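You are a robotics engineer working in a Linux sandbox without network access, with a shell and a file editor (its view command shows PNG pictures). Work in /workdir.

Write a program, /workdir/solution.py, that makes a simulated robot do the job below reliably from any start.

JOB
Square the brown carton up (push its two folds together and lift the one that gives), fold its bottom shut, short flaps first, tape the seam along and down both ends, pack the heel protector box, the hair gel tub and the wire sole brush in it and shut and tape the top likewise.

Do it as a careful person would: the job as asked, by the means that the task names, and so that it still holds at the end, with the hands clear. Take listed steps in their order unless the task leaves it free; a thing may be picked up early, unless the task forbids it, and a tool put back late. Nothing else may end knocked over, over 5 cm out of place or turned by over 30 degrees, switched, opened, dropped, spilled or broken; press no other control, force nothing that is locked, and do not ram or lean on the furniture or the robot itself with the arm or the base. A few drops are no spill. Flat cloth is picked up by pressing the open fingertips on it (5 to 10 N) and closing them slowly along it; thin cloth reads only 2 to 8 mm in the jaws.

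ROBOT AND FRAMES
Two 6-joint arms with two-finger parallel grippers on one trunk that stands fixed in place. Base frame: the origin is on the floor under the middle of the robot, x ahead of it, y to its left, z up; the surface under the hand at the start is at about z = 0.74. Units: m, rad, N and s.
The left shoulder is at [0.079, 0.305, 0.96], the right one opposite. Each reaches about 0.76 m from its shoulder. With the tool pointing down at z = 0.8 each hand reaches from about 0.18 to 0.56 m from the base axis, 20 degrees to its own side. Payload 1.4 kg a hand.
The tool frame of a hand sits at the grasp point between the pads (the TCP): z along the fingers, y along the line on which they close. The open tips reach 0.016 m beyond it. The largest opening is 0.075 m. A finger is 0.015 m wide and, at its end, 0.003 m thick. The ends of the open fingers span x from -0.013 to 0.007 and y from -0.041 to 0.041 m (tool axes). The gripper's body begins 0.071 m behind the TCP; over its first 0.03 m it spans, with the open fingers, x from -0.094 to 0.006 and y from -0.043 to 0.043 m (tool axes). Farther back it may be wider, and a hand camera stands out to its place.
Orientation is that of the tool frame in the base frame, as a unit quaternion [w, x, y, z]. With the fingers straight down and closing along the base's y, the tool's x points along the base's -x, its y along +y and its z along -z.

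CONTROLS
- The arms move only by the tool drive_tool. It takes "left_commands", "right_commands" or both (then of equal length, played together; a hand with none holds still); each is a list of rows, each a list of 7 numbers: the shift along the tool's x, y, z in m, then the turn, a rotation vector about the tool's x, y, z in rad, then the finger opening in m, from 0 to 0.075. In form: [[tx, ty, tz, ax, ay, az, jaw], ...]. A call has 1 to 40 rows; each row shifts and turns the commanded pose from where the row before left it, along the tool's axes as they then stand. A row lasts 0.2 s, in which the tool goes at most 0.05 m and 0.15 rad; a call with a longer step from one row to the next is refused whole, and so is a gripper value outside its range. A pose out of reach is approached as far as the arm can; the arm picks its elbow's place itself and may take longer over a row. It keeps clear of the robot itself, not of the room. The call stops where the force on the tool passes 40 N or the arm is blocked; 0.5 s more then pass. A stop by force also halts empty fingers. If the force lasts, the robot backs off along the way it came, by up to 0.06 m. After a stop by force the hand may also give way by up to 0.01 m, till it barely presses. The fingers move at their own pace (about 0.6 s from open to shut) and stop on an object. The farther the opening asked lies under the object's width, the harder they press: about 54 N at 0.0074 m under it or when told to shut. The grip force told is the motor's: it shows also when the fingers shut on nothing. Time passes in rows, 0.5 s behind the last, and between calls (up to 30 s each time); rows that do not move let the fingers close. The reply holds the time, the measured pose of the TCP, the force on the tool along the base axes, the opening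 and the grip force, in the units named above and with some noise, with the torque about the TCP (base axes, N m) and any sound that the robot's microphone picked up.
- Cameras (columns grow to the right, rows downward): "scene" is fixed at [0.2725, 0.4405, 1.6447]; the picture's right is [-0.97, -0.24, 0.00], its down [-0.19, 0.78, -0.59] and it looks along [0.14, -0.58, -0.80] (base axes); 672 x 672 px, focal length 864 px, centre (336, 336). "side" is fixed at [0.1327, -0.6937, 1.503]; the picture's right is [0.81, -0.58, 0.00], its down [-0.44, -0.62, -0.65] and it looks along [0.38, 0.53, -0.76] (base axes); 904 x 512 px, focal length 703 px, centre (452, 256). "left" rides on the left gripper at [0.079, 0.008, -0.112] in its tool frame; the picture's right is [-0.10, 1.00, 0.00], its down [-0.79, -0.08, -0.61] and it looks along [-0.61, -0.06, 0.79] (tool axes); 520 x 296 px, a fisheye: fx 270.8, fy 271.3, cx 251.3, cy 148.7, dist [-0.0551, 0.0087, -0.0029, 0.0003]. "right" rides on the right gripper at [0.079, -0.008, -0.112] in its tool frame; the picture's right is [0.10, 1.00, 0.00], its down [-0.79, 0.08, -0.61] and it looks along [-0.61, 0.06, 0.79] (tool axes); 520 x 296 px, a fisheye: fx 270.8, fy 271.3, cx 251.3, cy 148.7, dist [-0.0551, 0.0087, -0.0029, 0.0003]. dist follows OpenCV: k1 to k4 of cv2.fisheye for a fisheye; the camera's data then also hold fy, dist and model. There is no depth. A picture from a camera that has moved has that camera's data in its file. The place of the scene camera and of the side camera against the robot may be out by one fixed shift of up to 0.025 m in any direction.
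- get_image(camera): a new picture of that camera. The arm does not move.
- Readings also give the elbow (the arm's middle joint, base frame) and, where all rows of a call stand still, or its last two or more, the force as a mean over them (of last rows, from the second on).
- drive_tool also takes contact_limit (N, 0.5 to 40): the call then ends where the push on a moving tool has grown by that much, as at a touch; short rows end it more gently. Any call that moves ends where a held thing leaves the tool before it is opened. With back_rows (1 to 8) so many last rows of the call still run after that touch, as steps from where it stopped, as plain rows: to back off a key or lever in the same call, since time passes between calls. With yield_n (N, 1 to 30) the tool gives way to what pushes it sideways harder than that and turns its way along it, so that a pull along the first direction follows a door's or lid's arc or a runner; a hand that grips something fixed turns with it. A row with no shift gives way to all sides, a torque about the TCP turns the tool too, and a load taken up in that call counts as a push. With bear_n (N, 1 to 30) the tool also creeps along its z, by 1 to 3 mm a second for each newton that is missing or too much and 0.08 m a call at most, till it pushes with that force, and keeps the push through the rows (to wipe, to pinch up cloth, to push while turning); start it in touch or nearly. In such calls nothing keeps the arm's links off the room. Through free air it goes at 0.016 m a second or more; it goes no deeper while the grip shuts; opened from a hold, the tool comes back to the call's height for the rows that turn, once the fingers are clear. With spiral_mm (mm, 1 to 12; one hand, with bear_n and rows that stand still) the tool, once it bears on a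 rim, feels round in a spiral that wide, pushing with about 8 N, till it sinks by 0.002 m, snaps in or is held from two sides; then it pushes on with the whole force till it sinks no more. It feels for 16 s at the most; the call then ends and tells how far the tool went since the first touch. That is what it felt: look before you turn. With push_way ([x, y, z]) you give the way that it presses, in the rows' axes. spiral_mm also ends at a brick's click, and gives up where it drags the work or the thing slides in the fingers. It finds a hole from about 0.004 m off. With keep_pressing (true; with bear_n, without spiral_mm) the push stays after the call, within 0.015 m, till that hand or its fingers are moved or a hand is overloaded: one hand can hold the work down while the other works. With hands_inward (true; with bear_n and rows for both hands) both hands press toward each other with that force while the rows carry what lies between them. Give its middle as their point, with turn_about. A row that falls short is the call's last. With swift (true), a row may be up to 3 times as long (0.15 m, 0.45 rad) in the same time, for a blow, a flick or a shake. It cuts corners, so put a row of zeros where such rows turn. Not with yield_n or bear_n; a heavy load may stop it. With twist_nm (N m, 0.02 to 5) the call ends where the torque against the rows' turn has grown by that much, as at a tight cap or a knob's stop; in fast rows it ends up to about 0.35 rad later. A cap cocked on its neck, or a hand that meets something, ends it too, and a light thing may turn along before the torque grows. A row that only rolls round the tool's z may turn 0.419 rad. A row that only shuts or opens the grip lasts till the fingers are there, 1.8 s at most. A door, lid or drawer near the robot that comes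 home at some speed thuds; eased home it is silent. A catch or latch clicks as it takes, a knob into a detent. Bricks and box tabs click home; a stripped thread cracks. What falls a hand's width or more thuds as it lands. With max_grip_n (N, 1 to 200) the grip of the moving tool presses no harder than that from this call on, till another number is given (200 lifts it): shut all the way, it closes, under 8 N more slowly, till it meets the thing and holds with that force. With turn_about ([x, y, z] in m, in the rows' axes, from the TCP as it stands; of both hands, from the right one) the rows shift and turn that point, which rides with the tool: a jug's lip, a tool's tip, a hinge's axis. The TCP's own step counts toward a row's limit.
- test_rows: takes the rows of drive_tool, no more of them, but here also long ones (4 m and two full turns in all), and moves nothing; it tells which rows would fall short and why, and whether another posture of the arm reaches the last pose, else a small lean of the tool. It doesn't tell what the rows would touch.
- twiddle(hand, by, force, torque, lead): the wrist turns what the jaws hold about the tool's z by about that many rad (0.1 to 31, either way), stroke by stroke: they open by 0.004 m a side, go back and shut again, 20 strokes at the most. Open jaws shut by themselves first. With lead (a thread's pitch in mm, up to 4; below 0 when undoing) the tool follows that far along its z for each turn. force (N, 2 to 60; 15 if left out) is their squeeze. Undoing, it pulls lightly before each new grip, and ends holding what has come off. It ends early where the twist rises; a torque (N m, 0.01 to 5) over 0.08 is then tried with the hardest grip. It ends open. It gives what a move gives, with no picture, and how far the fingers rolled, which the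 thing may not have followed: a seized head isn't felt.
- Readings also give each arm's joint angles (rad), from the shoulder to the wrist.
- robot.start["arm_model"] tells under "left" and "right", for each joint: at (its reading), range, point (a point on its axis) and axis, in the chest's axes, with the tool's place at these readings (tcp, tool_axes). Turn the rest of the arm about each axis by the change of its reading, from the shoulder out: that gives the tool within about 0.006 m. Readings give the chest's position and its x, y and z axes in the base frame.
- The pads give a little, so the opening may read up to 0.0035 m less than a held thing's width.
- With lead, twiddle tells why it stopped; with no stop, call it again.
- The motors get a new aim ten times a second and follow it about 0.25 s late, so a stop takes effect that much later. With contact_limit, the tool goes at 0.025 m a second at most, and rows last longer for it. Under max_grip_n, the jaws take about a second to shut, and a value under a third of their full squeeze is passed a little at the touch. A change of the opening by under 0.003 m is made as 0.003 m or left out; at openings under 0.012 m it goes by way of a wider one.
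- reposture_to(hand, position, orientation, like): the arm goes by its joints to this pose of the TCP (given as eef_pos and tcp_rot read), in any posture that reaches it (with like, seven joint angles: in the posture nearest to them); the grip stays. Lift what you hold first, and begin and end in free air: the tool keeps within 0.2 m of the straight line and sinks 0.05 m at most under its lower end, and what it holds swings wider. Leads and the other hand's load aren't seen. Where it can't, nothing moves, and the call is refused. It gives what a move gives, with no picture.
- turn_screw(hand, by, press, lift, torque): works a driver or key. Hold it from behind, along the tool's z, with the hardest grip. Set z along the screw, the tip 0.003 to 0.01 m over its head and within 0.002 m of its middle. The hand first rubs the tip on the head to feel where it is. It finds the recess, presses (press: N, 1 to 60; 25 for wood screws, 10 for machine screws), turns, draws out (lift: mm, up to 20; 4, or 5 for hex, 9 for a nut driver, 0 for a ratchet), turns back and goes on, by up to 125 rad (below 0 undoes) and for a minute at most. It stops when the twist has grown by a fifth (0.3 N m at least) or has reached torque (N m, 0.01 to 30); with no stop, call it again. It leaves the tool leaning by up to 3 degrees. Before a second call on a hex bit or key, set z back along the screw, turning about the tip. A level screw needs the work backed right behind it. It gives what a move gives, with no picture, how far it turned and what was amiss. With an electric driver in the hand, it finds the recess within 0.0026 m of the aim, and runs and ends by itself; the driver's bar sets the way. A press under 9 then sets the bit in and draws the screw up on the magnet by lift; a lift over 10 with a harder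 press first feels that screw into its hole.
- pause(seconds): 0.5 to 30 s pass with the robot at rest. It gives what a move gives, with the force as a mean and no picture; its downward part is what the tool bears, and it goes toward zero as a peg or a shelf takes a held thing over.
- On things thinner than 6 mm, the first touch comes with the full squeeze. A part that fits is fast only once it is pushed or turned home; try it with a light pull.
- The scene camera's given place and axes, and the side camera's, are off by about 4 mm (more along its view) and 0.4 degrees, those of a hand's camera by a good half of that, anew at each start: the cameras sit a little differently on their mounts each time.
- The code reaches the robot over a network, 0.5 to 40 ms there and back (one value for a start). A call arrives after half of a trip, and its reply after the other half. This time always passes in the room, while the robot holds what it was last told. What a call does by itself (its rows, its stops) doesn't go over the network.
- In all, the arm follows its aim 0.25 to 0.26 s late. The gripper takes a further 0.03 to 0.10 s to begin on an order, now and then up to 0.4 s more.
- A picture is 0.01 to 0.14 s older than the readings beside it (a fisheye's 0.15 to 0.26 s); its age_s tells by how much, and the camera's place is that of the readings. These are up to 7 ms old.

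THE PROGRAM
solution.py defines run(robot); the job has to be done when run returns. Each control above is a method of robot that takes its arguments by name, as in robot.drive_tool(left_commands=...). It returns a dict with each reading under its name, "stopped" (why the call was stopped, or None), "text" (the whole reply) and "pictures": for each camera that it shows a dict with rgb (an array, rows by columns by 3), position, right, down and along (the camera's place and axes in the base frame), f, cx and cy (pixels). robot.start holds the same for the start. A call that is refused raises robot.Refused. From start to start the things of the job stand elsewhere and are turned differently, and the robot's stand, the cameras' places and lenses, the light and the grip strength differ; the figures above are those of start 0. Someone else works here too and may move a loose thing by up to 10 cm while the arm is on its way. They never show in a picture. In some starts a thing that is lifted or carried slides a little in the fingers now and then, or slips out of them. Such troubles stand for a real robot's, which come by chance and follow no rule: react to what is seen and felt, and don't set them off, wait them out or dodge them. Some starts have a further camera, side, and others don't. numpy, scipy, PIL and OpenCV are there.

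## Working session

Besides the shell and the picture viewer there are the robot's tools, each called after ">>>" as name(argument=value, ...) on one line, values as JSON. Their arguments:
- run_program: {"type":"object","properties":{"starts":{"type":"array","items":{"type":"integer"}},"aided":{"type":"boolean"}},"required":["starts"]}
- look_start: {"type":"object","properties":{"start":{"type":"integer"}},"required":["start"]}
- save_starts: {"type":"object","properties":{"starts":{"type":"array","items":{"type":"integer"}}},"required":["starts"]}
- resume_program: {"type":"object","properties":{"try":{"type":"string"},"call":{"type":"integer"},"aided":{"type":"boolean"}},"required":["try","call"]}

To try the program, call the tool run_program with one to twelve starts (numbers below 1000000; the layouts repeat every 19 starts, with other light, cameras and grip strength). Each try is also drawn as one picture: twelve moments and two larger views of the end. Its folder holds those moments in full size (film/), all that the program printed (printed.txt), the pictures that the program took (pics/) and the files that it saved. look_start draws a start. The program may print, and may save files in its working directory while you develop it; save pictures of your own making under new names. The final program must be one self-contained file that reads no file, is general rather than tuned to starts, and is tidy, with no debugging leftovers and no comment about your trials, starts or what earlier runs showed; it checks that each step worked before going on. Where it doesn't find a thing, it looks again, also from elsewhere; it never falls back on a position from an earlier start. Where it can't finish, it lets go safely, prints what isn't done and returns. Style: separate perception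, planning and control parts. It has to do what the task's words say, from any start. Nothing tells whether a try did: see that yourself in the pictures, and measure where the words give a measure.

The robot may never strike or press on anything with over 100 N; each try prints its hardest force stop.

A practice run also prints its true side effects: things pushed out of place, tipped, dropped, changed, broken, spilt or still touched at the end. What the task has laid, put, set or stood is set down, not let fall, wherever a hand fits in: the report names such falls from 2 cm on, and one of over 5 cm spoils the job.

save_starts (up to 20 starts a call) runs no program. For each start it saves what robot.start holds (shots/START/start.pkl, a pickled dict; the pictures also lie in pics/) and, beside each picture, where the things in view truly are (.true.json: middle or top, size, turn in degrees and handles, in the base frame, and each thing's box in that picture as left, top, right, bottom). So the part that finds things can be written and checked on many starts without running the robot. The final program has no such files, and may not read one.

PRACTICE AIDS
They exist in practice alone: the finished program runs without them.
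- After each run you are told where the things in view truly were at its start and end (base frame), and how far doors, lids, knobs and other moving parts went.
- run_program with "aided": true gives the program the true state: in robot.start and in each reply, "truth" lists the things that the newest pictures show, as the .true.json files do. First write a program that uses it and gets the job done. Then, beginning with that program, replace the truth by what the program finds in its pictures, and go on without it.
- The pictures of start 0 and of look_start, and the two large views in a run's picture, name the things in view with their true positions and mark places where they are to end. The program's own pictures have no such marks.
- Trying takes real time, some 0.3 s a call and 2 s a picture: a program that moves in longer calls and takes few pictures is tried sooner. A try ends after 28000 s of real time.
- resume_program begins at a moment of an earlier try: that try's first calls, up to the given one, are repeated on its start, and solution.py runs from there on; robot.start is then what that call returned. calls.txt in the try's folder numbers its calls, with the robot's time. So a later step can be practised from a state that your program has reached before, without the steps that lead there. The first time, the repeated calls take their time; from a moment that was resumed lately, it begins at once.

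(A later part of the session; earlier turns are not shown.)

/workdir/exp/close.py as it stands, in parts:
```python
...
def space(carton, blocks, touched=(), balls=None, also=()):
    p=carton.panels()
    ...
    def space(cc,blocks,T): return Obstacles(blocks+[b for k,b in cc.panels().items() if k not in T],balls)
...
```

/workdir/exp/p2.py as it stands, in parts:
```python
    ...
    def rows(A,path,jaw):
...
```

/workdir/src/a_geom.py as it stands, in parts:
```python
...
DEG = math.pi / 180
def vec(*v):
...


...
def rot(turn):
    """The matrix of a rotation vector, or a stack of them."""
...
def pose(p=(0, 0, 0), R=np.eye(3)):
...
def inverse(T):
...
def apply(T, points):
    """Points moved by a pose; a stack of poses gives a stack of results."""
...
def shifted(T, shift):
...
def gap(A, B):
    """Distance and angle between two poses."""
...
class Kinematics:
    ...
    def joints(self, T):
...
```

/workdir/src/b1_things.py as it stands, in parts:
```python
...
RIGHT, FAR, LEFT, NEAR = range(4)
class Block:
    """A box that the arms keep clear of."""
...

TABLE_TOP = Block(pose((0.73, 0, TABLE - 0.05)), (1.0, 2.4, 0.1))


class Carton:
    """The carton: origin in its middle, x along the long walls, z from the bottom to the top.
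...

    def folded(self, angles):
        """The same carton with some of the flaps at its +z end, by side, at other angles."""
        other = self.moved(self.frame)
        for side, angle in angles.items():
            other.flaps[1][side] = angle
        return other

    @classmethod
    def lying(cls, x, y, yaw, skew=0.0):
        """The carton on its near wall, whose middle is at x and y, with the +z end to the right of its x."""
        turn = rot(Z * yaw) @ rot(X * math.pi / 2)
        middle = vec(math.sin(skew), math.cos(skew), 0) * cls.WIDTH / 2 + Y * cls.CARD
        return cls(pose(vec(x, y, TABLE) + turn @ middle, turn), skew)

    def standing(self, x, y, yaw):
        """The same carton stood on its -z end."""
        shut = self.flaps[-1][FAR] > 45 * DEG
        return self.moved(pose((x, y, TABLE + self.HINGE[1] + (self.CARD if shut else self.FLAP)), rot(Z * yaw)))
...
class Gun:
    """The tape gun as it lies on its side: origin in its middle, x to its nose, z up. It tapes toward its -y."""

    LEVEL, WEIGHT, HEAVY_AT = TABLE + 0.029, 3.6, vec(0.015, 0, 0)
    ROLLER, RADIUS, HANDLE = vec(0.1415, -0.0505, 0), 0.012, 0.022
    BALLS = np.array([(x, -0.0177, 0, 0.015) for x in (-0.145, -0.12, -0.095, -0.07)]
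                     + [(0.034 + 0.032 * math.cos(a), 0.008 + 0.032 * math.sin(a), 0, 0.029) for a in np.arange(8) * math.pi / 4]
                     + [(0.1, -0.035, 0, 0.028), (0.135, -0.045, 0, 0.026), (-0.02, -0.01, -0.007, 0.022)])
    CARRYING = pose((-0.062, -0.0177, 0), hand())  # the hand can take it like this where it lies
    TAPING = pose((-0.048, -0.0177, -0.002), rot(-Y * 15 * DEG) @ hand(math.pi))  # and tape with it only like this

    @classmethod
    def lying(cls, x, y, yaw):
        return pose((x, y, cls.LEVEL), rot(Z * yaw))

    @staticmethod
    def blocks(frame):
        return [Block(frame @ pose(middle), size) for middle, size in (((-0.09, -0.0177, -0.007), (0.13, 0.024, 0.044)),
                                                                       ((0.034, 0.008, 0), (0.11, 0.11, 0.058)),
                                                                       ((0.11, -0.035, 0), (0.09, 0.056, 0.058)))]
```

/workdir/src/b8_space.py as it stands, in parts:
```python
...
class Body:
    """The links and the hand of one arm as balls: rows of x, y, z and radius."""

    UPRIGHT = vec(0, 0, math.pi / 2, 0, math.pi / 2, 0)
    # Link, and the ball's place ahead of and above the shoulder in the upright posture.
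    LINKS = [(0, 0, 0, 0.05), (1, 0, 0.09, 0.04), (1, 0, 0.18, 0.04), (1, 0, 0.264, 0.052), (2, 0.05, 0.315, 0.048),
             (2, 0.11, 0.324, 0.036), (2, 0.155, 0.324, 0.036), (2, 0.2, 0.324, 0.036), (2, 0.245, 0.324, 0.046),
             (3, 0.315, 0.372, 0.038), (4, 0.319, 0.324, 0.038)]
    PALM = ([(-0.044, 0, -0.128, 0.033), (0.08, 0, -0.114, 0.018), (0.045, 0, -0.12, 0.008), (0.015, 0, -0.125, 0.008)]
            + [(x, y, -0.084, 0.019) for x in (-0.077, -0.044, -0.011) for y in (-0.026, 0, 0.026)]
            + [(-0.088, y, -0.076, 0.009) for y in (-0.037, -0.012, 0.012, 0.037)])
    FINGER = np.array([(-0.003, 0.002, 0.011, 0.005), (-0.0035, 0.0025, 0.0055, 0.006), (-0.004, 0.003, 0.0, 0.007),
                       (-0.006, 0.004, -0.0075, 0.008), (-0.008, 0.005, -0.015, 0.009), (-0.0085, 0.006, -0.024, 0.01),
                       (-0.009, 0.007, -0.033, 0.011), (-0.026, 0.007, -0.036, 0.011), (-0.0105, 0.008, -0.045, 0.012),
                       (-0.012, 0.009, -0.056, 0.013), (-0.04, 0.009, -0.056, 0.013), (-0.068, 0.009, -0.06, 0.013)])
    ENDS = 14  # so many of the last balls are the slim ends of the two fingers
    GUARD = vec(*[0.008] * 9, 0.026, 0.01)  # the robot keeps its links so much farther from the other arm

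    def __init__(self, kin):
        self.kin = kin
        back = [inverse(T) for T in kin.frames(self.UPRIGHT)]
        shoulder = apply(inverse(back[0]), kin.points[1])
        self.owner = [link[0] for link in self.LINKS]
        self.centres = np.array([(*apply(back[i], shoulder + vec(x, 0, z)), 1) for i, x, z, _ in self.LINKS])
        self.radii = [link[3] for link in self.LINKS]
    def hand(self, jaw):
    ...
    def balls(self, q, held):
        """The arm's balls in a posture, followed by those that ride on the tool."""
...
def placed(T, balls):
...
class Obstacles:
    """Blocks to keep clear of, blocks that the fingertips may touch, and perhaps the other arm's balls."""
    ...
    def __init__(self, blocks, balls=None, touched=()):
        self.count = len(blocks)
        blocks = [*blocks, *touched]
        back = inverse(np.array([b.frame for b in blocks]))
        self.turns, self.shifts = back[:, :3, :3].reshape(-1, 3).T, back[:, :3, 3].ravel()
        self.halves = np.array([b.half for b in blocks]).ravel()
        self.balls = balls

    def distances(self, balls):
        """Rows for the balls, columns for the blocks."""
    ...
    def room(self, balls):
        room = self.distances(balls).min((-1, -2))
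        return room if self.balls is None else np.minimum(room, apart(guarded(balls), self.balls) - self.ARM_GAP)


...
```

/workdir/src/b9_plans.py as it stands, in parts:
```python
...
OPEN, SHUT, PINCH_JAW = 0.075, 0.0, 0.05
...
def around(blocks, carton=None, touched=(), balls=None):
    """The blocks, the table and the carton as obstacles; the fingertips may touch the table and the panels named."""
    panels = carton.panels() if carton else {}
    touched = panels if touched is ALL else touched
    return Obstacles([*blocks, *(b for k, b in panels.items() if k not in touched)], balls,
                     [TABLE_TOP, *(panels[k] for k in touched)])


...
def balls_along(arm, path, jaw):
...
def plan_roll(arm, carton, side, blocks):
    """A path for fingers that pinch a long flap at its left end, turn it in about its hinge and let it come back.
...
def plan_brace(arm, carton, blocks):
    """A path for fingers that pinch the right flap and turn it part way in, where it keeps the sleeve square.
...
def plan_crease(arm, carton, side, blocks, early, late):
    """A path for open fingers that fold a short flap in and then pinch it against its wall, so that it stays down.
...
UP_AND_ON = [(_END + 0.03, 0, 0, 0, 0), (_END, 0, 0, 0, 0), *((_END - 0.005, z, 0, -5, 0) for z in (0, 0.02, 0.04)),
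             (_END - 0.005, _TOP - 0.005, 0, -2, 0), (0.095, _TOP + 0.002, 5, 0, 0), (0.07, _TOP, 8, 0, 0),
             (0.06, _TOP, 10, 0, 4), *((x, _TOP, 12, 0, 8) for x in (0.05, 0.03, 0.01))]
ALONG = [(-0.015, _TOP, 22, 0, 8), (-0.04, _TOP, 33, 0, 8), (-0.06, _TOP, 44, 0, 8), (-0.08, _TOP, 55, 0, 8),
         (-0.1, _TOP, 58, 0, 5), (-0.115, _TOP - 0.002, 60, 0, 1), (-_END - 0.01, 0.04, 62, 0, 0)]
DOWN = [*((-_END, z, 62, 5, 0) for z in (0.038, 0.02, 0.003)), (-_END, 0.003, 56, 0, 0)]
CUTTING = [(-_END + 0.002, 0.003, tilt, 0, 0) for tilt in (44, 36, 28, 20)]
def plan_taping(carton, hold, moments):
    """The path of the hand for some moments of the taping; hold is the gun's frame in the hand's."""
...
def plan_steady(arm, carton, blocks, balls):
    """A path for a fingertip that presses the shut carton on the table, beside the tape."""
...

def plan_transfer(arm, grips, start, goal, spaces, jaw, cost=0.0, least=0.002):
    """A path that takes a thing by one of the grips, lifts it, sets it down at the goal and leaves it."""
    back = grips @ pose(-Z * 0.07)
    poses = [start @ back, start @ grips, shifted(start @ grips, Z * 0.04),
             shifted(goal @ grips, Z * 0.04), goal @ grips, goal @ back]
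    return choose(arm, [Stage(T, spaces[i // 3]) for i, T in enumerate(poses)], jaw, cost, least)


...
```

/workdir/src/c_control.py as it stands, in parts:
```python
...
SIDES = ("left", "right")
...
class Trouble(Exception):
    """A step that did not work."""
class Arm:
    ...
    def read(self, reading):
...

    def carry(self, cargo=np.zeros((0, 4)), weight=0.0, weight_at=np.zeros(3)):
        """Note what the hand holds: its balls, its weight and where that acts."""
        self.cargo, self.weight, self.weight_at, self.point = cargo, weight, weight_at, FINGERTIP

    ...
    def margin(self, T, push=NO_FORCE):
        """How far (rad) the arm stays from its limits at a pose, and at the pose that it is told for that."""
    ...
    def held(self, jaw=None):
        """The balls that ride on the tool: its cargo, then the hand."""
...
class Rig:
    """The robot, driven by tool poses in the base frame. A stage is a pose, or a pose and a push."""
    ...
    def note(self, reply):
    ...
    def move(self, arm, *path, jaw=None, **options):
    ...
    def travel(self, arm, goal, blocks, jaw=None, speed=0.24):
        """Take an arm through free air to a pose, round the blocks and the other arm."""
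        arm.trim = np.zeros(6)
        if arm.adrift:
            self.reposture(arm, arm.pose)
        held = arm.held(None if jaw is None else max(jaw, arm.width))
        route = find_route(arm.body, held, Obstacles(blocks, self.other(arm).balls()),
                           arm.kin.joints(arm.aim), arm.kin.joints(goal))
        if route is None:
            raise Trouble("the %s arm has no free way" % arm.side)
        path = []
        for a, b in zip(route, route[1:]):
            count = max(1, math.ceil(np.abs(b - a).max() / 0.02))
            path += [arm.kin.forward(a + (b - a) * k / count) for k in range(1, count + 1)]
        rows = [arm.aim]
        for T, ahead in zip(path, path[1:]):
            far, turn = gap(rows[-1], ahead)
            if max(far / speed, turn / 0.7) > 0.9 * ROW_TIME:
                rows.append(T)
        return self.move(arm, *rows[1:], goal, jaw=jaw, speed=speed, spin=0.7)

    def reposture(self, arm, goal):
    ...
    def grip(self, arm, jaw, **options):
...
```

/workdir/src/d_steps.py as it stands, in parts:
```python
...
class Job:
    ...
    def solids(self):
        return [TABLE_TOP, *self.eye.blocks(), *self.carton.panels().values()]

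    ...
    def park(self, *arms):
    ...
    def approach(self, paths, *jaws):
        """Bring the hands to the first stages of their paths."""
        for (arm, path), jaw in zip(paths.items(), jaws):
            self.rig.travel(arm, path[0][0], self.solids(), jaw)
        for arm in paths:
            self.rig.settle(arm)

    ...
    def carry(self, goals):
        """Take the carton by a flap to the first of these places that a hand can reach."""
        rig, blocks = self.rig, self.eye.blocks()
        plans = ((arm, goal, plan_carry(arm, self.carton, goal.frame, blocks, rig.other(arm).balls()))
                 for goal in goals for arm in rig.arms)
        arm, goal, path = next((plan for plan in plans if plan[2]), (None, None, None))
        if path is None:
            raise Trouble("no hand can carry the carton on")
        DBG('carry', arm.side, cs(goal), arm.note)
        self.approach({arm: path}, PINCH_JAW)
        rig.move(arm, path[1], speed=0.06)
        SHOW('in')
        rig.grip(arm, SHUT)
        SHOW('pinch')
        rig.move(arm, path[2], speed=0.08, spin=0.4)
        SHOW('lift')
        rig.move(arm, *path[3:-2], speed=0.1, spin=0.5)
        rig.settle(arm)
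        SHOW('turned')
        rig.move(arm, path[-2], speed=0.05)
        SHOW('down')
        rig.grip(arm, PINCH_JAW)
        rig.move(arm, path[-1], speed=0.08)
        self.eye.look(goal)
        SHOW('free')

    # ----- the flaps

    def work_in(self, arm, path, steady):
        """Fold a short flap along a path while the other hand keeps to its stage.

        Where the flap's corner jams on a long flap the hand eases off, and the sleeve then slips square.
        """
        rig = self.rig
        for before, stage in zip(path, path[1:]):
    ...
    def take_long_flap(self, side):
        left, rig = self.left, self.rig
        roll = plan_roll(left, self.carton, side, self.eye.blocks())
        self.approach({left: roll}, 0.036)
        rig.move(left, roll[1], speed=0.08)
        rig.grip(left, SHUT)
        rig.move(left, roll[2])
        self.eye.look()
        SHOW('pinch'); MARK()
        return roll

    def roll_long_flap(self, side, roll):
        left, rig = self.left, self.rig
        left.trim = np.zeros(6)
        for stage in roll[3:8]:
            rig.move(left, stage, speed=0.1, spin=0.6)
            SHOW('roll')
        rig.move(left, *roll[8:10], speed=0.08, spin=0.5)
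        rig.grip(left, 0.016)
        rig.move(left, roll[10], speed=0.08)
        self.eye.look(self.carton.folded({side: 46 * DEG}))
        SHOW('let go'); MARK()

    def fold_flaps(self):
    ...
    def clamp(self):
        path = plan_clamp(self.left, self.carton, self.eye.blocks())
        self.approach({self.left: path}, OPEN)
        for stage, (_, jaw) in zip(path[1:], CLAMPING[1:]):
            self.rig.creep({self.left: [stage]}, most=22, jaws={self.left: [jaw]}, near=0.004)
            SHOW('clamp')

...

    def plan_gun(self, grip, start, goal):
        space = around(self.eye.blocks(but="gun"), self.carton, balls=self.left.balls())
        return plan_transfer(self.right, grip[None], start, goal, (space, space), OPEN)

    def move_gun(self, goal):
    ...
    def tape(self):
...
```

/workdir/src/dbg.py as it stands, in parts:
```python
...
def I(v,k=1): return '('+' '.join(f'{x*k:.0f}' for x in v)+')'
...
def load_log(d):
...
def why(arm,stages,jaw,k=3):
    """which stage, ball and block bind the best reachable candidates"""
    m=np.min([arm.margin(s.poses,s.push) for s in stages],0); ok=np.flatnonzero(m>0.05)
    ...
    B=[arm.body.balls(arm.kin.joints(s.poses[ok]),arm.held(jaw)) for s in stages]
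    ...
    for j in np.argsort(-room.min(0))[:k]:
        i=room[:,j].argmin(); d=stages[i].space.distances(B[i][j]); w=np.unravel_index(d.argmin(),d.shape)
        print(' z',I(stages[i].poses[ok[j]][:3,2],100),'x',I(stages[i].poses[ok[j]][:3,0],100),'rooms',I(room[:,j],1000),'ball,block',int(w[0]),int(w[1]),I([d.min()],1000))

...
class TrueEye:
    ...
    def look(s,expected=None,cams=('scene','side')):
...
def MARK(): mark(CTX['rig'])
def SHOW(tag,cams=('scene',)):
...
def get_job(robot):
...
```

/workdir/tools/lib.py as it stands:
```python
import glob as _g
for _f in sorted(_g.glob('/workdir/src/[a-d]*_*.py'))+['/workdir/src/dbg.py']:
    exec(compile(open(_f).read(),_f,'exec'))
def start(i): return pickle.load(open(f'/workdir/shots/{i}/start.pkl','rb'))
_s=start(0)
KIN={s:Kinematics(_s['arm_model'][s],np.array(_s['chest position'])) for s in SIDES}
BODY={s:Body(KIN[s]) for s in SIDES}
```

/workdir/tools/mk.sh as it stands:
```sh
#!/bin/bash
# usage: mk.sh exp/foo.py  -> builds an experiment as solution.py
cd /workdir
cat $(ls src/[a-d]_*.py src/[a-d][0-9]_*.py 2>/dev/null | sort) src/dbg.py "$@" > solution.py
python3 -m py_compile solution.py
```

View /workdir/tmp/a.png

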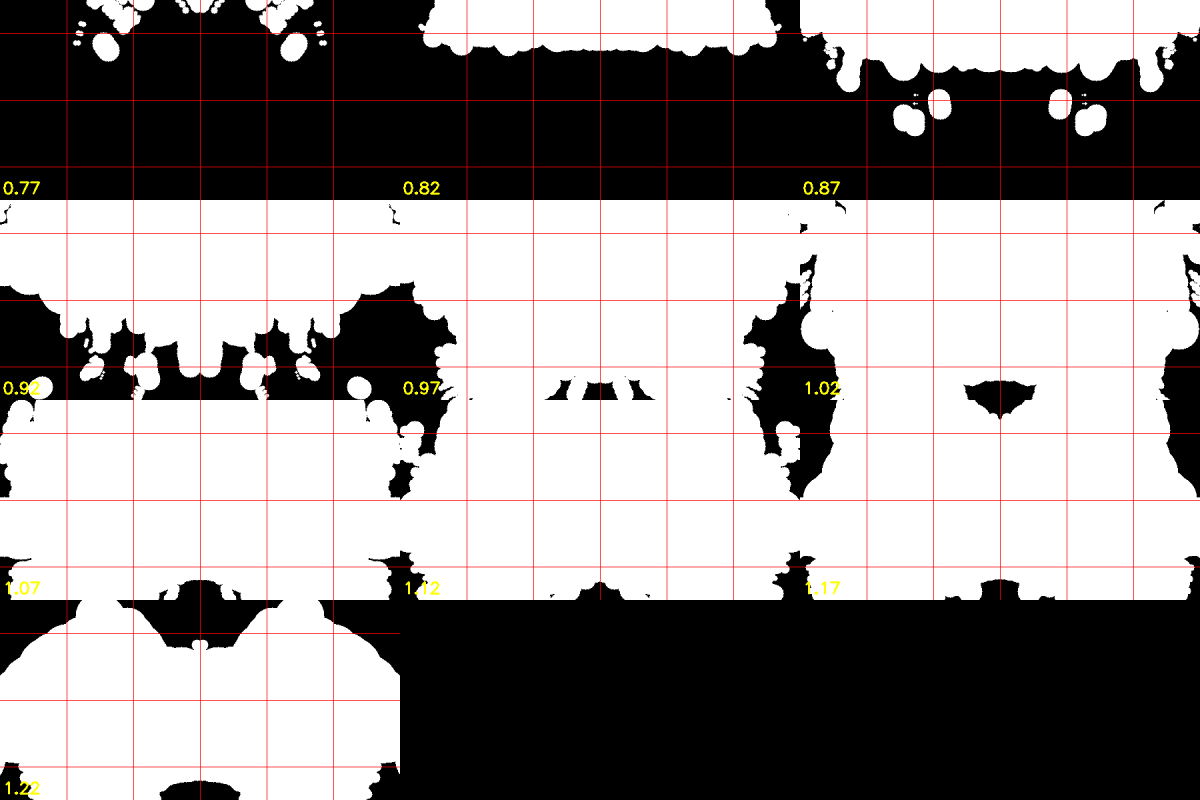

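```bash
cd /workdir; cat > tmp/t.py <<'E'
exec(open('/workdir/tools/lib.py').read())
free,hit=pickle.load(open('tmp/body.pkl','rb'))
def blocks(p): return [Block(pose((p[0]-0.3,0,p[1]-0.3)),(0.6,1.0,0.6)),Block(pose((p[2]-0.1,0,1.2)),(0.2,2*p[3],1)),Block(pose((p[4]-0.15,-0.3,p[6]-0.2)),(0.3,2*p[5],0.4))]
def cost(p):
    o=Obstacles(blocks(p)); return (np.minimum(o.room(free),0)**2).sum()*1e6/4+(np.maximum(o.room(hit),0)**2).sum()*1e6*3
r=optimize.minimize(cost,[0.17,0.87,-0.03,0.04,0.12,0.07,0.95],method='Powell'); print(r.x,r.fun)
o=Obstacles(blocks(r.x)); a,b=o.room(free),o.room(hit)
print('free',np.percentile(a,[0,1,5,20,50])*1000,'hit',np.percentile(b,[0,20,50,80,90,95,99,100])*1000)
for i in np.argsort(-b)[:14]:
    d=o.distances(hit[i]); w=np.unravel_index(d.argmin(),d.shape); print(round(b[i]*1000),w[0]+3,w[1],I(hit[i][w[0]],1000))
E
python3 tmp/t.py
```

```text
[ 0.181   0.8732 -0.0109  0.0304  0.1112  0.0776  0.9395] 22052.363477808663
free [-37.8635 -24.7795 -16.7296  -6.6675   5.3679] hit [-37.8635 -22.0633 -12.6406  -0.6003   4.2775   8.7599  15.02    17.2575]
17 50 1 (11 -11 1047 5)
16 50 1 (10 -19 1043 5)
16 24 1 (14 -5 1009 9)
15 4 1 (52 22 1137 48)
13 35 0 (200 -12 888 12)
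12 51 0 (198 48 783 5)
11 50 0 (197 66 831 5)
11 21 1 (12 -51 1174 19)
10 36 0 (202 -1 878 11)
10 36 0 (202 -27 862 11)
10 21 0 (181 -128 902 19)
9 17 1 (17 27 1139 19)
9 51 1 (3 12 1086 5)
9 51 0 (195 -69 832 5)
```

```bash
cd /workdir; python3 - <<'E'
p='src/b8_space.py'; s=open(p).read()
s=s.replace("LINKS = [(0, 0, 0, 0.05), (1,","LINKS = [(0, -0.02, -0.055, 0.06), (0, 0, 0, 0.05), (1,")
s=s.replace("vec(*[0.008] * 9, 0.026","vec(*[0.008] * 10, 0.026")
s=s.replace("""        self.count = len(blocks)
        blocks = [*blocks, *touched]
""","""        self.count = len(blocks)
        blocks = [*blocks, *touched]
""")
s=s.replace("room = self.distances(balls).min((-1, -2))","room = self.distances(balls[..., Body.FIXED:, :]).min((-1, -2))")
s=s.replace("    ENDS = 14 ","    FIXED = 2  # so many of the first balls stay where they are\n    ENDS = 14 ")
open(p,'w').write(s)
p='src/b1_things.py'; s=open(p).read()
s=s.replace("""(1.0, 2.4, 0.1))
""","""(1.0, 2.4, 0.1))
TRUNK = [Block(pose((-0.115, 0, 0.58)), (0.6, 1.0, 0.6)), Block(pose((-0.1, 0, 1.2)), (0.2, 0.08, 1.0))]
""")
open(p,'w').write(s)
p='src/b9_plans.py'; s=open(p).read()
s=s.replace("Obstacles([*blocks, *(b for k","Obstacles([*blocks, *TRUNK, *(b for k")
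s=s.replace("The blocks, the table and the carton as obstacles; the fingertips may touch the table and the panels named.","The blocks, the trunk, the table and the carton as obstacles; fingertips may touch the table and the panels named.")
open(p,'w').write(s)
p='src/d_steps.py'; s=open(p).read()
s=s.replace("return [TABLE_TOP, *self.eye","return [TABLE_TOP, *TRUNK, *self.eye")
open(p,'w').write(s)
p='src/dbg.py'; s=open(p).read()
s=s.replace("d=stages[i].space.distances(B[i][j]);","d=stages[i].space.distances(B[i][j][2:]);")
open(p,'w').write(s)
E
cat > tmp/t.py <<'E'
exec(open('/workdir/tools/lib.py').read())
import time
class Rb: start=start(0)
rig=Rig(Rb); L,R=rig.arms
hold=inverse(Gun.TAPING)
base=Carton.lying(0.4,-0.2,0)
for x,y,a in [(x,y,a) for x in (0.40,0.43) for y in (-0.2,-0.25) for a in (-46,-54,-62)]:
  s=f'{x} {y} {a}'
  for shut in (0,1):
    c=base.standing(x,y,a*DEG)
    if shut: c.flaps[-1][:]=90*DEG; c=c.standing(x,y,a*DEG)
    f=lambda p,arm:(f'{arm.note[0]*100:.0f}/{arm.note[1]*1000:.0f}' if p else '--')
    R.carry()
    s+=' | roll '+' '.join(f(plan_roll(L,c.folded(st_),side,[]),L) for side,st_ in ((NEAR,{}),(FAR,{NEAR:42*DEG})))
    b=plan_brace(R,c,[]); s+=' br '+f(b,R)
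    c=c.folded(dict.fromkeys(range(4),90*DEG))
    R.carry(placed(hold,Gun.BALLS),3.6,apply(hold,Gun.HEAVY_AT)); R.point=apply(hold,Gun.ROLLER)
    o=Obstacles(TRUNK)
    m=[min(o.room(R.body.balls(R.kin.joints(t[0]),R.held(0.022))) for t in plan_taping(c,hold,k)) for k in (UP_AND_ON,ALONG,DOWN,CUTTING)]
    s+=' trunk room'+I(m,1000)
  print(s)
R.carry()
for g in ((0.46,-0.673,5),):
  G=Gun.lying(g[0],g[1],g[2]*DEG); print([R.margin(shifted(G@Gun.CARRYING,Z*h)).round(2) for h in (0,0.04,0.07)])
  for dx in (0,-0.03,-0.06):
    for p in (0,10,20,30): print(dx,p,[R.margin(shifted(G@pose(X*dx)@Gun.CARRYING@pose(R=rot(Y*p*DEG)),Z*h)).round(2) for h in (0,0.04,0.07)], I((G@Gun.CARRYING@pose(R=rot(Y*p*DEG)))[:3,2],100))
E
python3 tmp/t.py
```

```text
0.4 -0.2 -46 | roll 16/8 -- br 56/14 trunk room(120 10 18 75) | roll -- -- br 46/14 trunk room(121 10 -8 22)
0.4 -0.2 -54 | roll 19/11 -- br 56/14 trunk room(118 31 39 79) | roll -- -- br 45/14 trunk room(119 29 -8 22)
0.4 -0.2 -62 | roll 18/19 6/5 br 57/14 trunk room(117 49 53 83) | roll 7/11 -- br 46/14 trunk room(117 29 -8 24)
0.4 -0.25 -46 | roll 28/8 -- br 54/14 trunk room(121 31 42 84) | roll -- -- br 43/14 trunk room(122 29 -8 22)
0.4 -0.25 -54 | roll 30/11 -- br 52/14 trunk room(119 36 43 84) | roll -- -- br 41/14 trunk room(119 29 -8 22)
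0.4 -0.25 -62 | roll 29/19 16/11 br 52/14 trunk room(116 55 55 85) | roll 16/15 -- br 41/14 trunk room(116 29 -8 24)
0.43 -0.2 -46 | roll 21/11 -- br 67/14 trunk room(125 41 49 86) | roll -- -- br 58/14 trunk room(124 29 -8 27)
0.43 -0.2 -54 | roll 20/19 15/6 br 67/14 trunk room(123 52 55 88) | roll 6/15 -- br 57/14 trunk room(124 29 -5 32)
0.43 -0.2 -62 | roll 19/26 14/20 br 67/14 trunk room(122 73 59 93) | roll 6/22 -- br 58/14 trunk room(123 34 9 40)
0.43 -0.25 -46 | roll 31/11 -- br 65/14 trunk room(123 57 55 86) | roll -- -- br 55/14 trunk room(121 29 -8 27)
0.43 -0.25 -54 | roll 31/19 28/8 br 63/14 trunk room(123 66 55 88) | roll 16/18 -- br 54/14 trunk room(124 29 -5 32)
0.43 -0.25 -62 | roll 30/26 26/20 br 63/14 trunk room(122 76 59 93) | roll 16/26 6/19 br 53/14 trunk room(122 34 9 40)
[np.float64(-0.84), np.float64(-1.1), np.float64(-1.39)]
0 0 [np.float64(-0.84), np.float64(-1.1), np.float64(-1.39)] (0 0 -100)
0 10 [np.float64(-2.13), np.float64(-2.34), np.float64(-2.59)] (-17 -2 -98)
0 20 [np.float64(-3.44), np.float64(-3.58), np.float64(-3.78)] (-34 -3 -94)
0 30 [np.float64(-4.72), np.float64(-4.78), np.float64(-4.92)] (-50 -4 -87)
-0.03 0 [np.float64(0.08), np.float64(-0.19), np.float64(-0.49)] (0 0 -100)
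-0.03 10 [np.float64(-1.15), np.float64(-1.36), np.float64(-1.62)] (-17 -2 -98)
-0.03 20 [np.float64(-2.39), np.float64(-2.54), np.float64(-2.75)] (-34 -3 -94)
-0.03 30 [np.float64(-3.63), np.float64(-3.7), np.float64(-3.84)] (-50 -4 -87)
-0.06 0 [np.float64(0.4), np.float64(0.28), np.float64(0.16)] (0 0 -100)
-0.06 10 [np.float64(-0.2), np.float64(-0.43), np.float64(-0.7)] (-17 -2 -98)
-0.06 20 [np.float64(-1.39), np.float64(-1.54), np.float64(-1.76)] (-34 -3 -94)
-0.06 30 [np.float64(-2.58), np.float64(-2.65), np.float64(-2.8)] (-50 -4 -87)
```

```bash
cd /workdir; python3 - <<'E'
p='src/b1_things.py'; s=open(p).read()
a=s.index("    CARRYING = "); b=s.index("    @classmethod\n    def lying(cls, x, y, yaw):\n        return pose((x, y, cls.LEVEL)")
s=s[:a]+'''    # The hand can take it in the first ways where it lies, but can tape with it only in the last.
    CARRYING = np.array([pose((-0.062, -0.0177, 0), hand(0, pitch * DEG)) for pitch in (0, 10, 20, 30)])
    TAPING = pose([(-0.048, -0.0177, -0.002)], rot(-Y * 15 * DEG) @ hand(math.pi))

'''+s[b:]
open(p,'w').write(s)
p='src/d_steps.py'; s=open(p).read()
s=s.replace("def plan_gun(self, grip, start","def plan_gun(self, grips, start").replace("grip[None], start","grips, start")
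open(p,'w').write(s)
E
cat > tmp/t.py <<'E'
exec(open('/workdir/tools/lib.py').read())
import time
class Rb: start=start(0)
rig=Rig(Rb); L,R=rig.arms
hold=inverse(Gun.TAPING[0])
base=Carton.lying(0.4,-0.2,0)
for x,y,a in [(x,y,a) for x in (0.43,0.46) for y in (-0.19,-0.24) for a in (-58,-66,-74)]:
  s=f'{x} {y} {a}'
  for shut in (0,1):
    c=base.standing(x,y,a*DEG)
    if shut: c.flaps[-1][:]=90*DEG; c=c.standing(x,y,a*DEG)
    f=lambda p,arm:(f'{arm.note[0]*100:.0f}/{arm.note[1]*1000:.0f}' if p else '--')
    R.carry()
    s+=' | ro '+' '.join(f(plan_roll(L,c.folded(st_),side,[]),L) for side,st_ in ((NEAR,{}),(FAR,{NEAR:42*DEG})))
    b=plan_brace(R,c,[]); s+=' br '+f(b,R)
    if b: s+=' '+f(plan_crease(L,c,LEFT,[],*balls_along(R,b[5:7],0.004)),L)
    s+=' '+f(plan_crease(R,c,RIGHT,[],None,None),R)
    c=c.folded(dict.fromkeys(range(4),90*DEG))
    R.carry(placed(hold,Gun.BALLS),3.6,apply(hold,Gun.HEAVY_AT)); R.point=apply(hold,Gun.ROLLER)
    o=Obstacles(TRUNK); P=plan_taping(c,hold,UP_AND_ON+ALONG+DOWN+CUTTING)
    s+=f' tp {min(R.margin(*t) for t in P)*100:.0f}/{min(o.room(R.body.balls(R.kin.joints(t[0]),R.held(0.022))) for t in P)*1000:.0f} '
    s+=f(plan_steady(L,c,[],np.vstack(balls_along(R,plan_taping(c,hold,ALONG[-1:]+DOWN),0.022))),L)
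  print(s)
R.carry()
G=Gun.lying(0.46,-0.673,5*DEG); print(R.margin(G@Gun.CARRYING),R.margin(G@Gun.CARRYING@pose(-Z*0.07)))
E
python3 tmp/t.py
```

```text
0.43 -0.19 -58 | ro 15/25 7/18 br 68/14 43/6 30/10 tp 40/56 57/21 | ro 6/15 -- br 59/14 50/6 33/10 tp 40/1 63/23
0.43 -0.19 -66 | ro 20/26 12/20 br 70/14 17/6 34/10 tp 32/63 -- | ro 7/22 -- br 60/14 24/7 48/10 tp 32/19 59/10
0.43 -0.19 -74 | ro 30/22 15/20 br 72/14 -- 36/10 tp 25/76 -- | ro 16/22 -- br 62/14 -- 60/10 tp 25/35 --
0.43 -0.24 -58 | ro 26/25 21/19 br 63/14 32/6 27/10 tp 43/56 64/21 | ro 11/20 7/4 br 54/14 39/6 31/10 tp 31/1 60/28
0.43 -0.24 -66 | ro 30/26 24/20 br 64/14 -- 33/10 tp 36/63 65/5 | ro 16/26 9/20 br 54/14 35/6 37/10 tp 36/19 61/12
0.43 -0.24 -74 | ro 36/26 26/20 br 65/14 -- 37/10 tp 29/76 -- | ro 26/22 11/20 br 55/14 9/2 50/10 tp 29/35 --
0.46 -0.19 -58 | ro 22/26 17/20 br 80/14 31/7 32/10 tp 48/68 54/19 | ro 6/26 6/13 br 71/14 44/6 33/10 tp 42/29 28/12
0.46 -0.19 -66 | ro 27/26 18/20 br 81/14 6/0 39/10 tp 40/80 -- | ro 16/22 5/14 br 72/14 18/7 39/10 tp 40/35 --
0.46 -0.19 -74 | ro 35/26 21/20 br 84/14 -- 29/10 tp 31/97 -- | ro 25/22 6/20 br 74/14 -- 55/10 tp 31/45 --
0.46 -0.24 -58 | ro 32/26 29/20 br 75/14 -- 32/9 tp 50/68 61/13 | ro 18/26 15/20 br 66/14 43/6 30/10 tp 30/29 61/21
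0.46 -0.24 -66 | ro 37/26 29/20 br 76/14 -- 39/10 tp 44/80 -- | ro 26/22 15/20 br 66/14 -- 39/10 tp 44/35 54/5
0.46 -0.24 -74 | ro 44/26 32/20 br 77/14 -- 30/10 tp 36/97 -- | ro 31/26 18/20 br 68/14 -- 44/10 tp 36/45 --
[-0.8372  0.3475  0.6765  0.8878] [-1.3883  0.1767  0.5264  0.7406]
```

```bash
cd /workdir; cat > exp/j2.py <<'E'
def run(robot):
    j=get_job(robot); c=j.eye.look()
    try:
        j.park(j.right); j.carry([c.standing(0.44,-0.22,-56*DEG)]); MARK()
        j.fold_flaps(); j.park(j.right); j.eye.look(); j.move_gun(Gun.lying(0.39,-0.62,30*DEG)); MARK(); j.tape(); j.park(); j.eye.look(); MARK()
    except Trouble as e: print('TROUBLE',e)
E
python3 - <<'E'
p='/workdir/src/d_steps.py'; s=open(p).read()
s=s.replace("""        for (arm, path), jaw in zip(paths.items(), jaws):
            self.rig.travel(""","""        for (arm, path), jaw in zip(paths.items(), jaws):
            if path is None:
                raise Trouble("the %s hand cannot get there" % arm.side)
            self.rig.travel(""")
for t in ("'in'","'pinch'","'lift'","'turned'","'down'"):
    a=s.index("def carry("); b=s.index("# ----- the flaps")
    s=s[:a]+s[a:b].replace("        SHOW(%s)\n"%t,"")+s[b:]
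s=s.replace("""        rig.grip(left, SHUT)
        rig.move(left, roll[2])
""","""        rig.grip(left, SHUT)
        if left.width < 0.0015:
            raise Trouble("the fingers missed a long flap")
        rig.move(left, roll[2])
""")
s=s.replace("""            rig.move(left, stage, speed=0.1, spin=0.6)
            SHOW('roll')
""","""            rig.move(left, stage, speed=0.1, spin=0.6)
        SHOW('roll')
""")
s=s.replace("""near=0.004)
            SHOW('clamp')""","""near=0.004)
        SHOW('clamp')""")
open(p,'w').write(s)
p='/workdir/src/c_control.py'; s=open(p).read()
s=s.replace("""        return self.move(arm, *rows[1:], goal, jaw=jaw, speed=speed, spin=0.7)
""","""        stopped = self.move(arm, *rows[1:], goal, jaw=jaw, speed=speed, spin=0.7)
        if stopped:
            raise Trouble("the %s arm was stopped on its way: %s" % (arm.side, stopped))
""")
open(p,'w').write(s)
E
tools/mk.sh exp/j2.py
```

```text
(no output)
```

>>> resume_program(try="064_start0", call=137, aided=true)

```text
start 0: the program ran to its end; ended at 352 s after 203 calls; force stops 0; side effects: none; picture: runs/067_start0/film.png
truly, at the start (base frame, m): brown carton middle [0.43, -0.27, 0.742], turned -58.0 degrees; heel protector box middle [0.326, 0.103, 0.764], turned -165.0 degrees; brown carton inside top [0.394, -0.292, 0.808], turned -58.0 degrees; hair gel tub middle [0.406, 0.044, 0.766], turned -168.0 degrees; wire sole brush middle [0.383, -0.042, 0.761], turned -171.0 degrees; brown carton front bottom flap middle [0.361, -0.312, 0.742], turned to 0.0 degrees (shut 90.0, open 0.0); brown carton left bottom flap middle [0.346, -0.28, 0.748], turned to 0.0 degrees (shut 90.0, open 0.0); brown carton back bottom flap middle [0.429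, -0.423, 0.75], turned to 0.0 degrees (shut 90.0, open 0.0); brown carton left wall middle [0.412, -0.24, 0.748], turned to 2.0 degrees (shut 90.0, open 0.0); brown carton back wall middle [0.498, -0.381, 0.75], turned to 178.0 degrees (shut 90.0, open 0.0); brown carton left top flap middle [0.478, -0.199, 0.748], turned to 0.0 degrees (shut 90.0, open 0.0); brown carton front top flap middle [0.499, -0.227, 0.742], turned to 0.0 degrees (shut 90.0, open 0.0); brown carton back top flap middle [0.567, -0.338, 0.75], turned to 0.0 degrees (shut 90.0, open 0.0); red tape gun middle [0.46, -0.673, 0.769], turned 5.0 degrees; goods board middle [0.366, 0.038, 0.744], turned -168.0 degrees; carton leaflet middle [0.785, -0.317, 0.873], turned -107.0 degrees
truly, at the end (base frame, m): brown carton middle [0.391, -0.283, 0.844], turned 56.0 degrees; heel protector box middle [0.326, 0.103, 0.764], turned -165.0 degrees; brown carton inside top [0.393, -0.204, 0.842], turned 56.0 degrees; hair gel tub middle [0.406, 0.044, 0.766], turned -168.0 degrees; wire sole brush middle [0.379, -0.013, 0.761], turned -175.0 degrees; red tape gun middle [0.386, -0.613, 0.769], turned 30.0 degrees; brown carton front top flap middle [0.46, -0.328, 0.844], turned to 1.3 degrees (shut 90.0, open 0.0); brown carton front bottom flap middle [0.37, -0.229, 0.843], turned to 90.3 degrees (shut 90.0, open 0.0); brown carton right wall middle [0.43, -0.226, 0.945], turned to 88.9 degrees (shut 90.0, open 0.0); brown carton right top flap middle [0.494, -0.269, 0.945], turned to 0.0 degrees (shut 90.0, open 0.0); brown carton right bottom flap middle [0.393, -0.202, 0.912], turned to 90.6 degrees (shut 90.0, open 0.0); brown carton left bottom flap middle [0.391, -0.205, 0.775], turned to 91.0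 degrees (shut 90.0, open 0.0); brown carton back bottom flap middle [0.407, -0.173, 0.844], turned to 90.4 degrees (shut 90.0, open 0.0); brown carton left wall middle [0.427, -0.229, 0.742], turned to 88.9 degrees (shut 90.0, open 0.0)
truly, parts that move: brown carton front bottom flap turns from 90 (shut) to 0 (open) degrees: 0 at the start, -2.8 to 90.4 on the way, 90.3 at the end; brown carton left bottom flap turns from 90 (shut) to 0 (open) degrees: 0 at the start, 0 to 93.4 on the way, 91 at the end; brown carton back bottom flap turns from 90 (shut) to 0 (open) degrees: 0 at the start, -1.4 to 90.5 on the way, 90.4 at the end; brown carton left wall turns from 90 (shut) to 0 (open) degrees: 2 at the start, 2 to 92.8 on the way, 88.9 at the end; brown carton back wall turns from 90 (shut) to 0 (open) degrees: 178 at the start, 87.2 to 178 on the way, 91.1 at the end; brown carton left top flap turns from 90 (shut) to 0 (open) degrees: 0 at the start, 0 to 1.3 on the way, 1.3 at the end; brown carton front top flap turns from 90 (shut) to 0 (open) degrees: 0 at the start, -1.2 to 1.9 on the way, 1.3 at the end; brown carton back top flap turns from 90 (shut) to 0 (open) degrees: 0 at the start, -0.6 to 4.4 on the way, -0.6 at the end
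854) yaw-56 z(0 0 100) sk2 +(17 -1 92 -1) -(-0 -0 1 1) (0.47, 0.0439, 0.0466)
[free] c(442 -222 854) yaw-55  sk3 +(17 1 92 -1) L(2 -3 2)(4 -4 1) R(0 2 -0)(-2 0 -1)
MARK  t 144.9 call 155
[pinch] c(443 -220 855) yaw-54 z(-1 -1 100) sk3 +(17 1 92 -2) L(-2 2 -4)(-0 1 9) R(0 2 -0)(-1 0 -1)
MARK  t 152.9 call 165
(0.34, 0.0082, 0.0093)
[down] c(445 -219 854) yaw-53  sk3 +(140 1 92 -3) L(-1 -0 -4)(1 -1 6) R(4 -5 1)(-1 -1 3)
[pinched 0.0215] c(445 -219 854) yaw-53 z(-1 0 100) sk3 +(162 1 92 -2) L(-1 -0 -4)(1 -0 6) R(5 -7 -3)(-1 1 2)
  <row 4 (left hand): the arm was blocked>  <row 6 (left hand): the arm was blocked>  <row 3 (left hand): the arm was blocked>[roll] c(435 -226 854) yaw-56  sk2 +(88 1 92 79) L(-12 -2 -2)(-2 0 10) R(0 0 0)(-1 0 -0)
[let go] c(425 -210 854) yaw-63  sk3 +(85 1 92 39) L(-2 -1 -12)(1 -2 -1) R(0 0 0)(0 -1 -0)
MARK  t 189.8 call 200
[pinch] c(428 -210 854) yaw-62  sk3 +(85 3 92 39) L(0 2 4)(-2 2 7) R(0 0 0)(-0 1 0)
MARK  t 198.1 call 210
[roll] c(428 -211 855) yaw-63 z(-1 0 100) sk1 +(89 78 93 39) L(-2 -2 -0)(-0 2 10) R(0 -0 0)(0 -0 1)
[let go] c(425 -195 854) yaw-57  sk1 +(86 39 92 38) L(0 -1 -1)(2 -4 -2) R(0 -0 0)(-0 0 -1)
MARK  t 208.9 call 223
took gun 0.0218 (-57 24 23)
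set gun (-1 5 0) 0 tilt 0
MARK  t 230.4 call 245
took gun 0.0218 (48 -22 10)
[clamp] c(430 -191 854) yaw-57  sk1 +(90 89 92 90) L(2 -2 2)(0 -2 11) R(1 0 -6)(-1 1 -4)
MARK  t 267.5 call 277
held off (-4 -4 1) (1 1 0)
(1 2 1)(3 2 -5)   <rip>(-0 0 2)(6 -1 -2)   <rip>(-1 -1 -3)(5 -1 -5)   <rip>(-1 -2 -3)(4 -0 -7) (-12 1 3)(-4 -2 -7) (-2 1 3)(5 4 -0) (-2 -0 1)(2 2 -2)   <rip>(2 -4 -2)(1 1 0) (2 -0 -3)(0 -1 3)   <rip>(0 1 -3)(2 2 3) (0 -0 -3)(3 3 4)   <rip>(-3 -0 -4)(-1 -1 -0)   <rip>(-3 -3 -5)(1 1 5)   <rip>(-0 -1 -7)(2 -1 4)   <rip>(-3 -1 -10)(0 -0 5)   <rip>(-0 -0 -9)(3 -1 1) (-3 3 -11)(2 -0 -3) (2 -1 -3)(0 1 -4) [over] c(429 -190 854) yaw-57  sk1 +(90 90 92 90) L(1 1 -1)(1 1 -0) R(-0 -2 -3)(1 0 -4)
MARK  t 300.4 call 303
(0.55, 0.0187, 0.0187)
[steady] c(428 -190 854) yaw-57  sk1 +(90 90 92 90) L(-0 -1 -2)(1 -1 14) R(-0 -2 -3)(1 -1 -4)
  <rip>(39 -8 17)(-3 3 -5)   <rip>(40 8 34)(1 -3 4)   <rip>(42 12 49)(-2 -1 8)   <rip>(12 22 45)(2 -1 8) [down] c(429 -190 854) yaw-57  sk1 +(90 90 92 90) L(1 0 -2)(0 -0 14) R(25 2 45)(-0 -2 8)
  <rip>(32 -6 43)(-2 2 12)   <rip>(39 7 43)(-5 0 13) (35 21 45)(-1 -2 14) (14 38 48)(-1 -1 13) [cut] c(389 -177 853) yaw-24 z(-83 55 11) sk1 +(91 90 91 90) L(3 -0 -1)(-0 0 -1) R(-51 -30 -55)(-1 -0 -4)
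set gun (-3 2 0) 0 tilt 0
MARK  t 352.4 call 340
```

```bash
cd /workdir; cat > tmp/t.py <<'E'
exec(open('/workdir/tools/lib.py').read())
Lg=load_log('runs/067_start0')
for i,e in enumerate(Lg):
    if 172<e['t']<190 or 196<e['t']<206:
        a=e['left']; print(e['t'],I(a['pose'][:3,3],1000),'told-pose',I(a['told'][:3,3]-a['pose'][:3,3],1000),round(gap(a['told'],a['pose'])[1],2),'dq',I((KIN['left'].joints(a['told'])-a['q'])/DEG),'q',I(a['q']/DEG),I(a['F']),I(a['M'],100),e['stop'])
print([e['left']['text'] for e in Lg if e['stop']][0][:700])
E
python3 tmp/t.py; ls runs/067_start0/pics/*.png | sed 's/.*\///' | tail -14 | tr '\n' ' '
```

```text
172.1 (336 -190 942) told-pose (-13 27 -76) 0.26 dq (-0 2 2 11 -0 -0) q (63 30 120 -55 98 -0) (1 -1 6) (-12 -5 -5) None
173.2 (336 -190 942) told-pose (-12 27 -76) 0.26 dq (-0 2 2 11 -0 -0) q (63 30 120 -55 98 -0) (1 -0 6) (-16 -8 -2) None
174.1 (336 -190 942) told-pose (-12 27 -76) 0.26 dq (-0 2 2 11 -0 -0) q (63 30 120 -55 98 -0) (1 -1 6) (-13 -3 -4) None
175.7 (336 -190 942) told-pose (-12 27 -76) 0.26 dq (-0 2 2 11 -0 -0) q (63 30 120 -55 98 -0) (0 -0 6) (-15 -8 -6) None
177.5 (353 -182 954) told-pose (0 0 0) 0.0 dq (-0 -0 -0 -0 -0 0) q (58 30 121 -59 92 17) (-1 -0 1) (11 -12 3) stopped in row 4 (left hand): the arm was blocked; the commanded pose is now the measured one
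179.7 (358 -175 948) told-pose (0 0 0) 0.0 dq (0 0 0 -0 -0 -0) q (53 33 122 -63 84 40) (-0 0 -0) (10 -19 4) stopped in row 6 (left hand): the arm was blocked; the commanded pose is now the measured one
181.4 (359 -168 925) told-pose (-5 19 -74) 0.23 dq (-0 4 1 8 1 -1) q (51 36 122 -64 80 55) (-1 2 9) (-28 -28 -18) None
183.0 (364 -166 932) told-pose (0 0 0) 0.0 dq (0 0 -0 0 0 0) q (49 41 122 -73 77 70) (-0 -0 -0) (10 -14 3) stopped in row 3 (left hand): the arm was blocked; the commanded pose is now the measured one
184.6 (364 -165 908) told-pose (-1 16 -73) 0.22 dq (-1 4 1 8 1 -0) q (48 45 121 -74 76 81) (-2 0 10) (3 -25 -13) None
186.5 (361 -174 934) told-pose (3 4 0) 0.03 dq (-0 -0 1 -1 2 -1) q (52 34 120 -61 82 45) (0 -2 1) (-16 -1 -5) None
187.4 (361 -173 931) told-pose (3 2 4) 0.03 dq (-0 -0 1 -2 1 -1) q (52 34 120 -60 82 45) (0 -1 -1) (-11 -8 -6) None
188.7 (336 -129 926) told-pose (2 1 12) 0.06 dq (-0 -0 1 -4 -0 -0) q (51 27 133 -63 82 45) (1 -2 -1) (-1 3 3) None
197.0 (449 -108 950) told-pose (-20 16 -75) 0.24 dq (0 3 2 9 0 -0) q (40 30 116 -52 67 -3) (-2 2 7) (-10 -16 1) None
199.2 (434 -117 946) told-pose (-20 21 -81) 0.26 dq (0 3 2 9 1 -1) q (45 30 120 -55 73 -21) (1 1 7) (-52 3 -21) None
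200.5 (421 -124 937) told-pose (-17 22 -82) 0.26 dq (0 3 2 10 1 0) q (49 32 123 -62 78 -42) (0 0 8) (-17 10 2) None
201.6 (413 -128 927) told-pose (-14 23 -80) 0.26 dq (-0 3 2 10 1 1) q (52 35 125 -67 81 -56) (-0 2 9) (-19 5 -15) None
202.7 (409 -130 917) told-pose (-12 21 -79) 0.25 dq (-0 3 2 9 1 1) q (53 40 125 -72 84 -69) (1 -1 6) (-30 -11 -10) None
203.7 (407 -131 910) told-pose (-11 18 -80) 0.25 dq (0 4 2 9 1 -2) q (54 43 125 -77 85 -78) (-0 2 10) (21 96 -29) None
205.6 (419 -125 937) told-pose (2 1 -3) 0.02 dq (-0 -0 -0 1 0 0) q (50 33 124 -64 80 -46) (3 -2 0) (16 5 -4) None
time_s: 177.5
left_eef_pos: [0.3527, -0.1816, 0.9545]
left_tcp_rot: [0.557, 0.238, 0.677, -0.417]
left_ft_force: [-0.6, -0.2, 0.9]
left_moment: [0.11, -0.12, 0.03]
left_grip_width: 0.0027
left_gripper_force: 54.3
left_joint angles: [1.011, 0.525, 0.0, 2.107, -1.028, 1.602, 0.304]
left_elbow: [0.141, 0.1711, 1.1879]
right_eef_pos: [0.5015, -0.2911, 0.9827]
right_tcp_rot: [0.286, -0.304, 0.884, 0.212]
right_ft_force: [0.6, 0.4, -0.5]
right_moment: [-0.03, -0.01, 0.0]
right_grip_width: 0.0523
right_gripper_force: 0.0
right_joint angles: [-0.155, 0.445, 0.0, 1.342, 0.986, 0.927, -0.695]
right_elbow: [0.192, -0.3211, 1.1981]
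left joints allow a turn about the tool's z of: [2.269, -1.745]
chest po
305_scene.png 306_scene.png 307_side.png 312_scene.png 313_side.png 338_scene.png 344_scene.png 353_scene.png 354_side.png 362_scene.png 370_scene.png 371_side.png 374_scene.png 375_side.png 
```

```bash
cd /workdir; cat > tmp/t.py <<'E'
exec(open('/workdir/tools/lib.py').read())
import glob
rows=[]
for d in sorted(glob.glob('runs/0[4-6]*')):
    try: Lg=load_log(d)
    except Exception: continue
    dirty=False
    for i,e in enumerate(Lg):
        if e['stop']: dirty=True; continue
        if dirty: continue
        for s in SIDES:
            a=e[s]; dq=KIN[s].joints(a['told'])-a['q']
            moved=gap(a['told'],Lg[i-1][s]['told']) if i else (0,0)
            rows.append((np.abs(dq).max(),d[5:8],e['t'],s,I(dq/DEG),round(gap(a['told'],a['pose'])[0]*1000),round(gap(a['told'],a['pose'])[1],2),round(moved[0]*1000),round(moved[1],2)))
rows.sort(reverse=True)
for r in [r for r in rows if r[-2]>3][:14]: print(r[1:])
print()
for d in sorted(glob.glob('runs/0[4-6]*')):
    try: Lg=load_log(d)
    except Exception: continue
    for i,e in enumerate(Lg):
        if e['stop'] and 'blocked' in e['stop']:
            s='left' if 'left' in e['stop'] else 'right'; a=Lg[i-1][s]; print(d[5:8],e['t'],e['stop'][11:28],'dt',round(e['t']-Lg[i-1]['t'],1),'before',I((KIN[s].joints(a['told'])-a['q'])/DEG),round(gap(a['told'],a['pose'])[0]*1000),'moved',I((e[s]['q']-a['q'])/DEG)); break
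E
python3 tmp/t.py; cd runs/067_start0/pics; python3 ../../../tools/sheet.py /workdir/tmp/a.png 3 440 338_scene.png 353_scene.png 362_scene.png crop=200,0,600,400
```

```text
('043', 47.5, 'right', '(6 3 1 -13 -24 6)', 128, 0.46, 10, 0.03)
('043', 45.8, 'right', '(6 3 1 -13 -24 6)', 130, 0.47, 19, 0.08)
('043', 37.3, 'right', '(6 1 1 8 -23 7)', 117, 0.47, 10, 0.0)
('047', 47.9, 'right', '(7 3 3 9 -23 6)', 132, 0.51, 20, 0.06)
('043', 35.9, 'right', '(6 1 2 8 -23 6)', 117, 0.46, 41, 0.16)
('043', 36.6, 'right', '(6 1 1 9 -23 7)', 117, 0.46, 8, 0.0)
('043', 44.8, 'right', '(5 3 0 -9 -23 6)', 114, 0.43, 31, 0.11)
('044', 34.5, 'right', '(6 1 1 8 -23 6)', 114, 0.45, 85, 0.33)
('047', 49.7, 'right', '(6 3 3 9 -22 6)', 124, 0.48, 16, 0.06)
('043', 38.3, 'right', '(6 1 1 8 -21 6)', 108, 0.43, 12, 0.04)
('047', 47.0, 'right', '(6 3 2 8 -21 6)', 114, 0.45, 31, 0.09)
('043', 43.7, 'right', '(4 2 1 -5 -19 6)', 92, 0.36, 30, 0.11)
('043', 39.2, 'right', '(5 1 1 6 -19 5)', 92, 0.37, 19, 0.09)
('054', 143.7, 'right', '(5 7 6 18 -15 4)', 143, 0.64, 14, 0.07)

054 153.8 row 11 (left hand dt 3.3 before (-0 4 1 8 1 -5) 76 moved (8 15 -3 -34 7 -36)
057 119.5 row 2 (left hand) dt 1.4 before (-0 7 4 8 -6 -1) 126 moved (-1 2 -6 4 1 1)
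060 116.6 row 2 (left hand) dt 1.4 before (-0 5 2 9 2 2) 105 moved (-0 -0 -0 -3 -1 0)
061 115.4 row 2 (left hand) dt 1.4 before (-0 4 2 6 1 1) 80 moved (-0 -0 1 -3 0 -1)
064 180.7 row 3 (left hand) dt 1.7 before (-1 5 2 11 2 -4) 103 moved (2 6 -2 -12 0 -14)
067 177.5 row 4 (left hand) dt 1.8 before (-0 2 2 11 -0 -0) 81 moved (-5 0 1 -4 -6 18)
```

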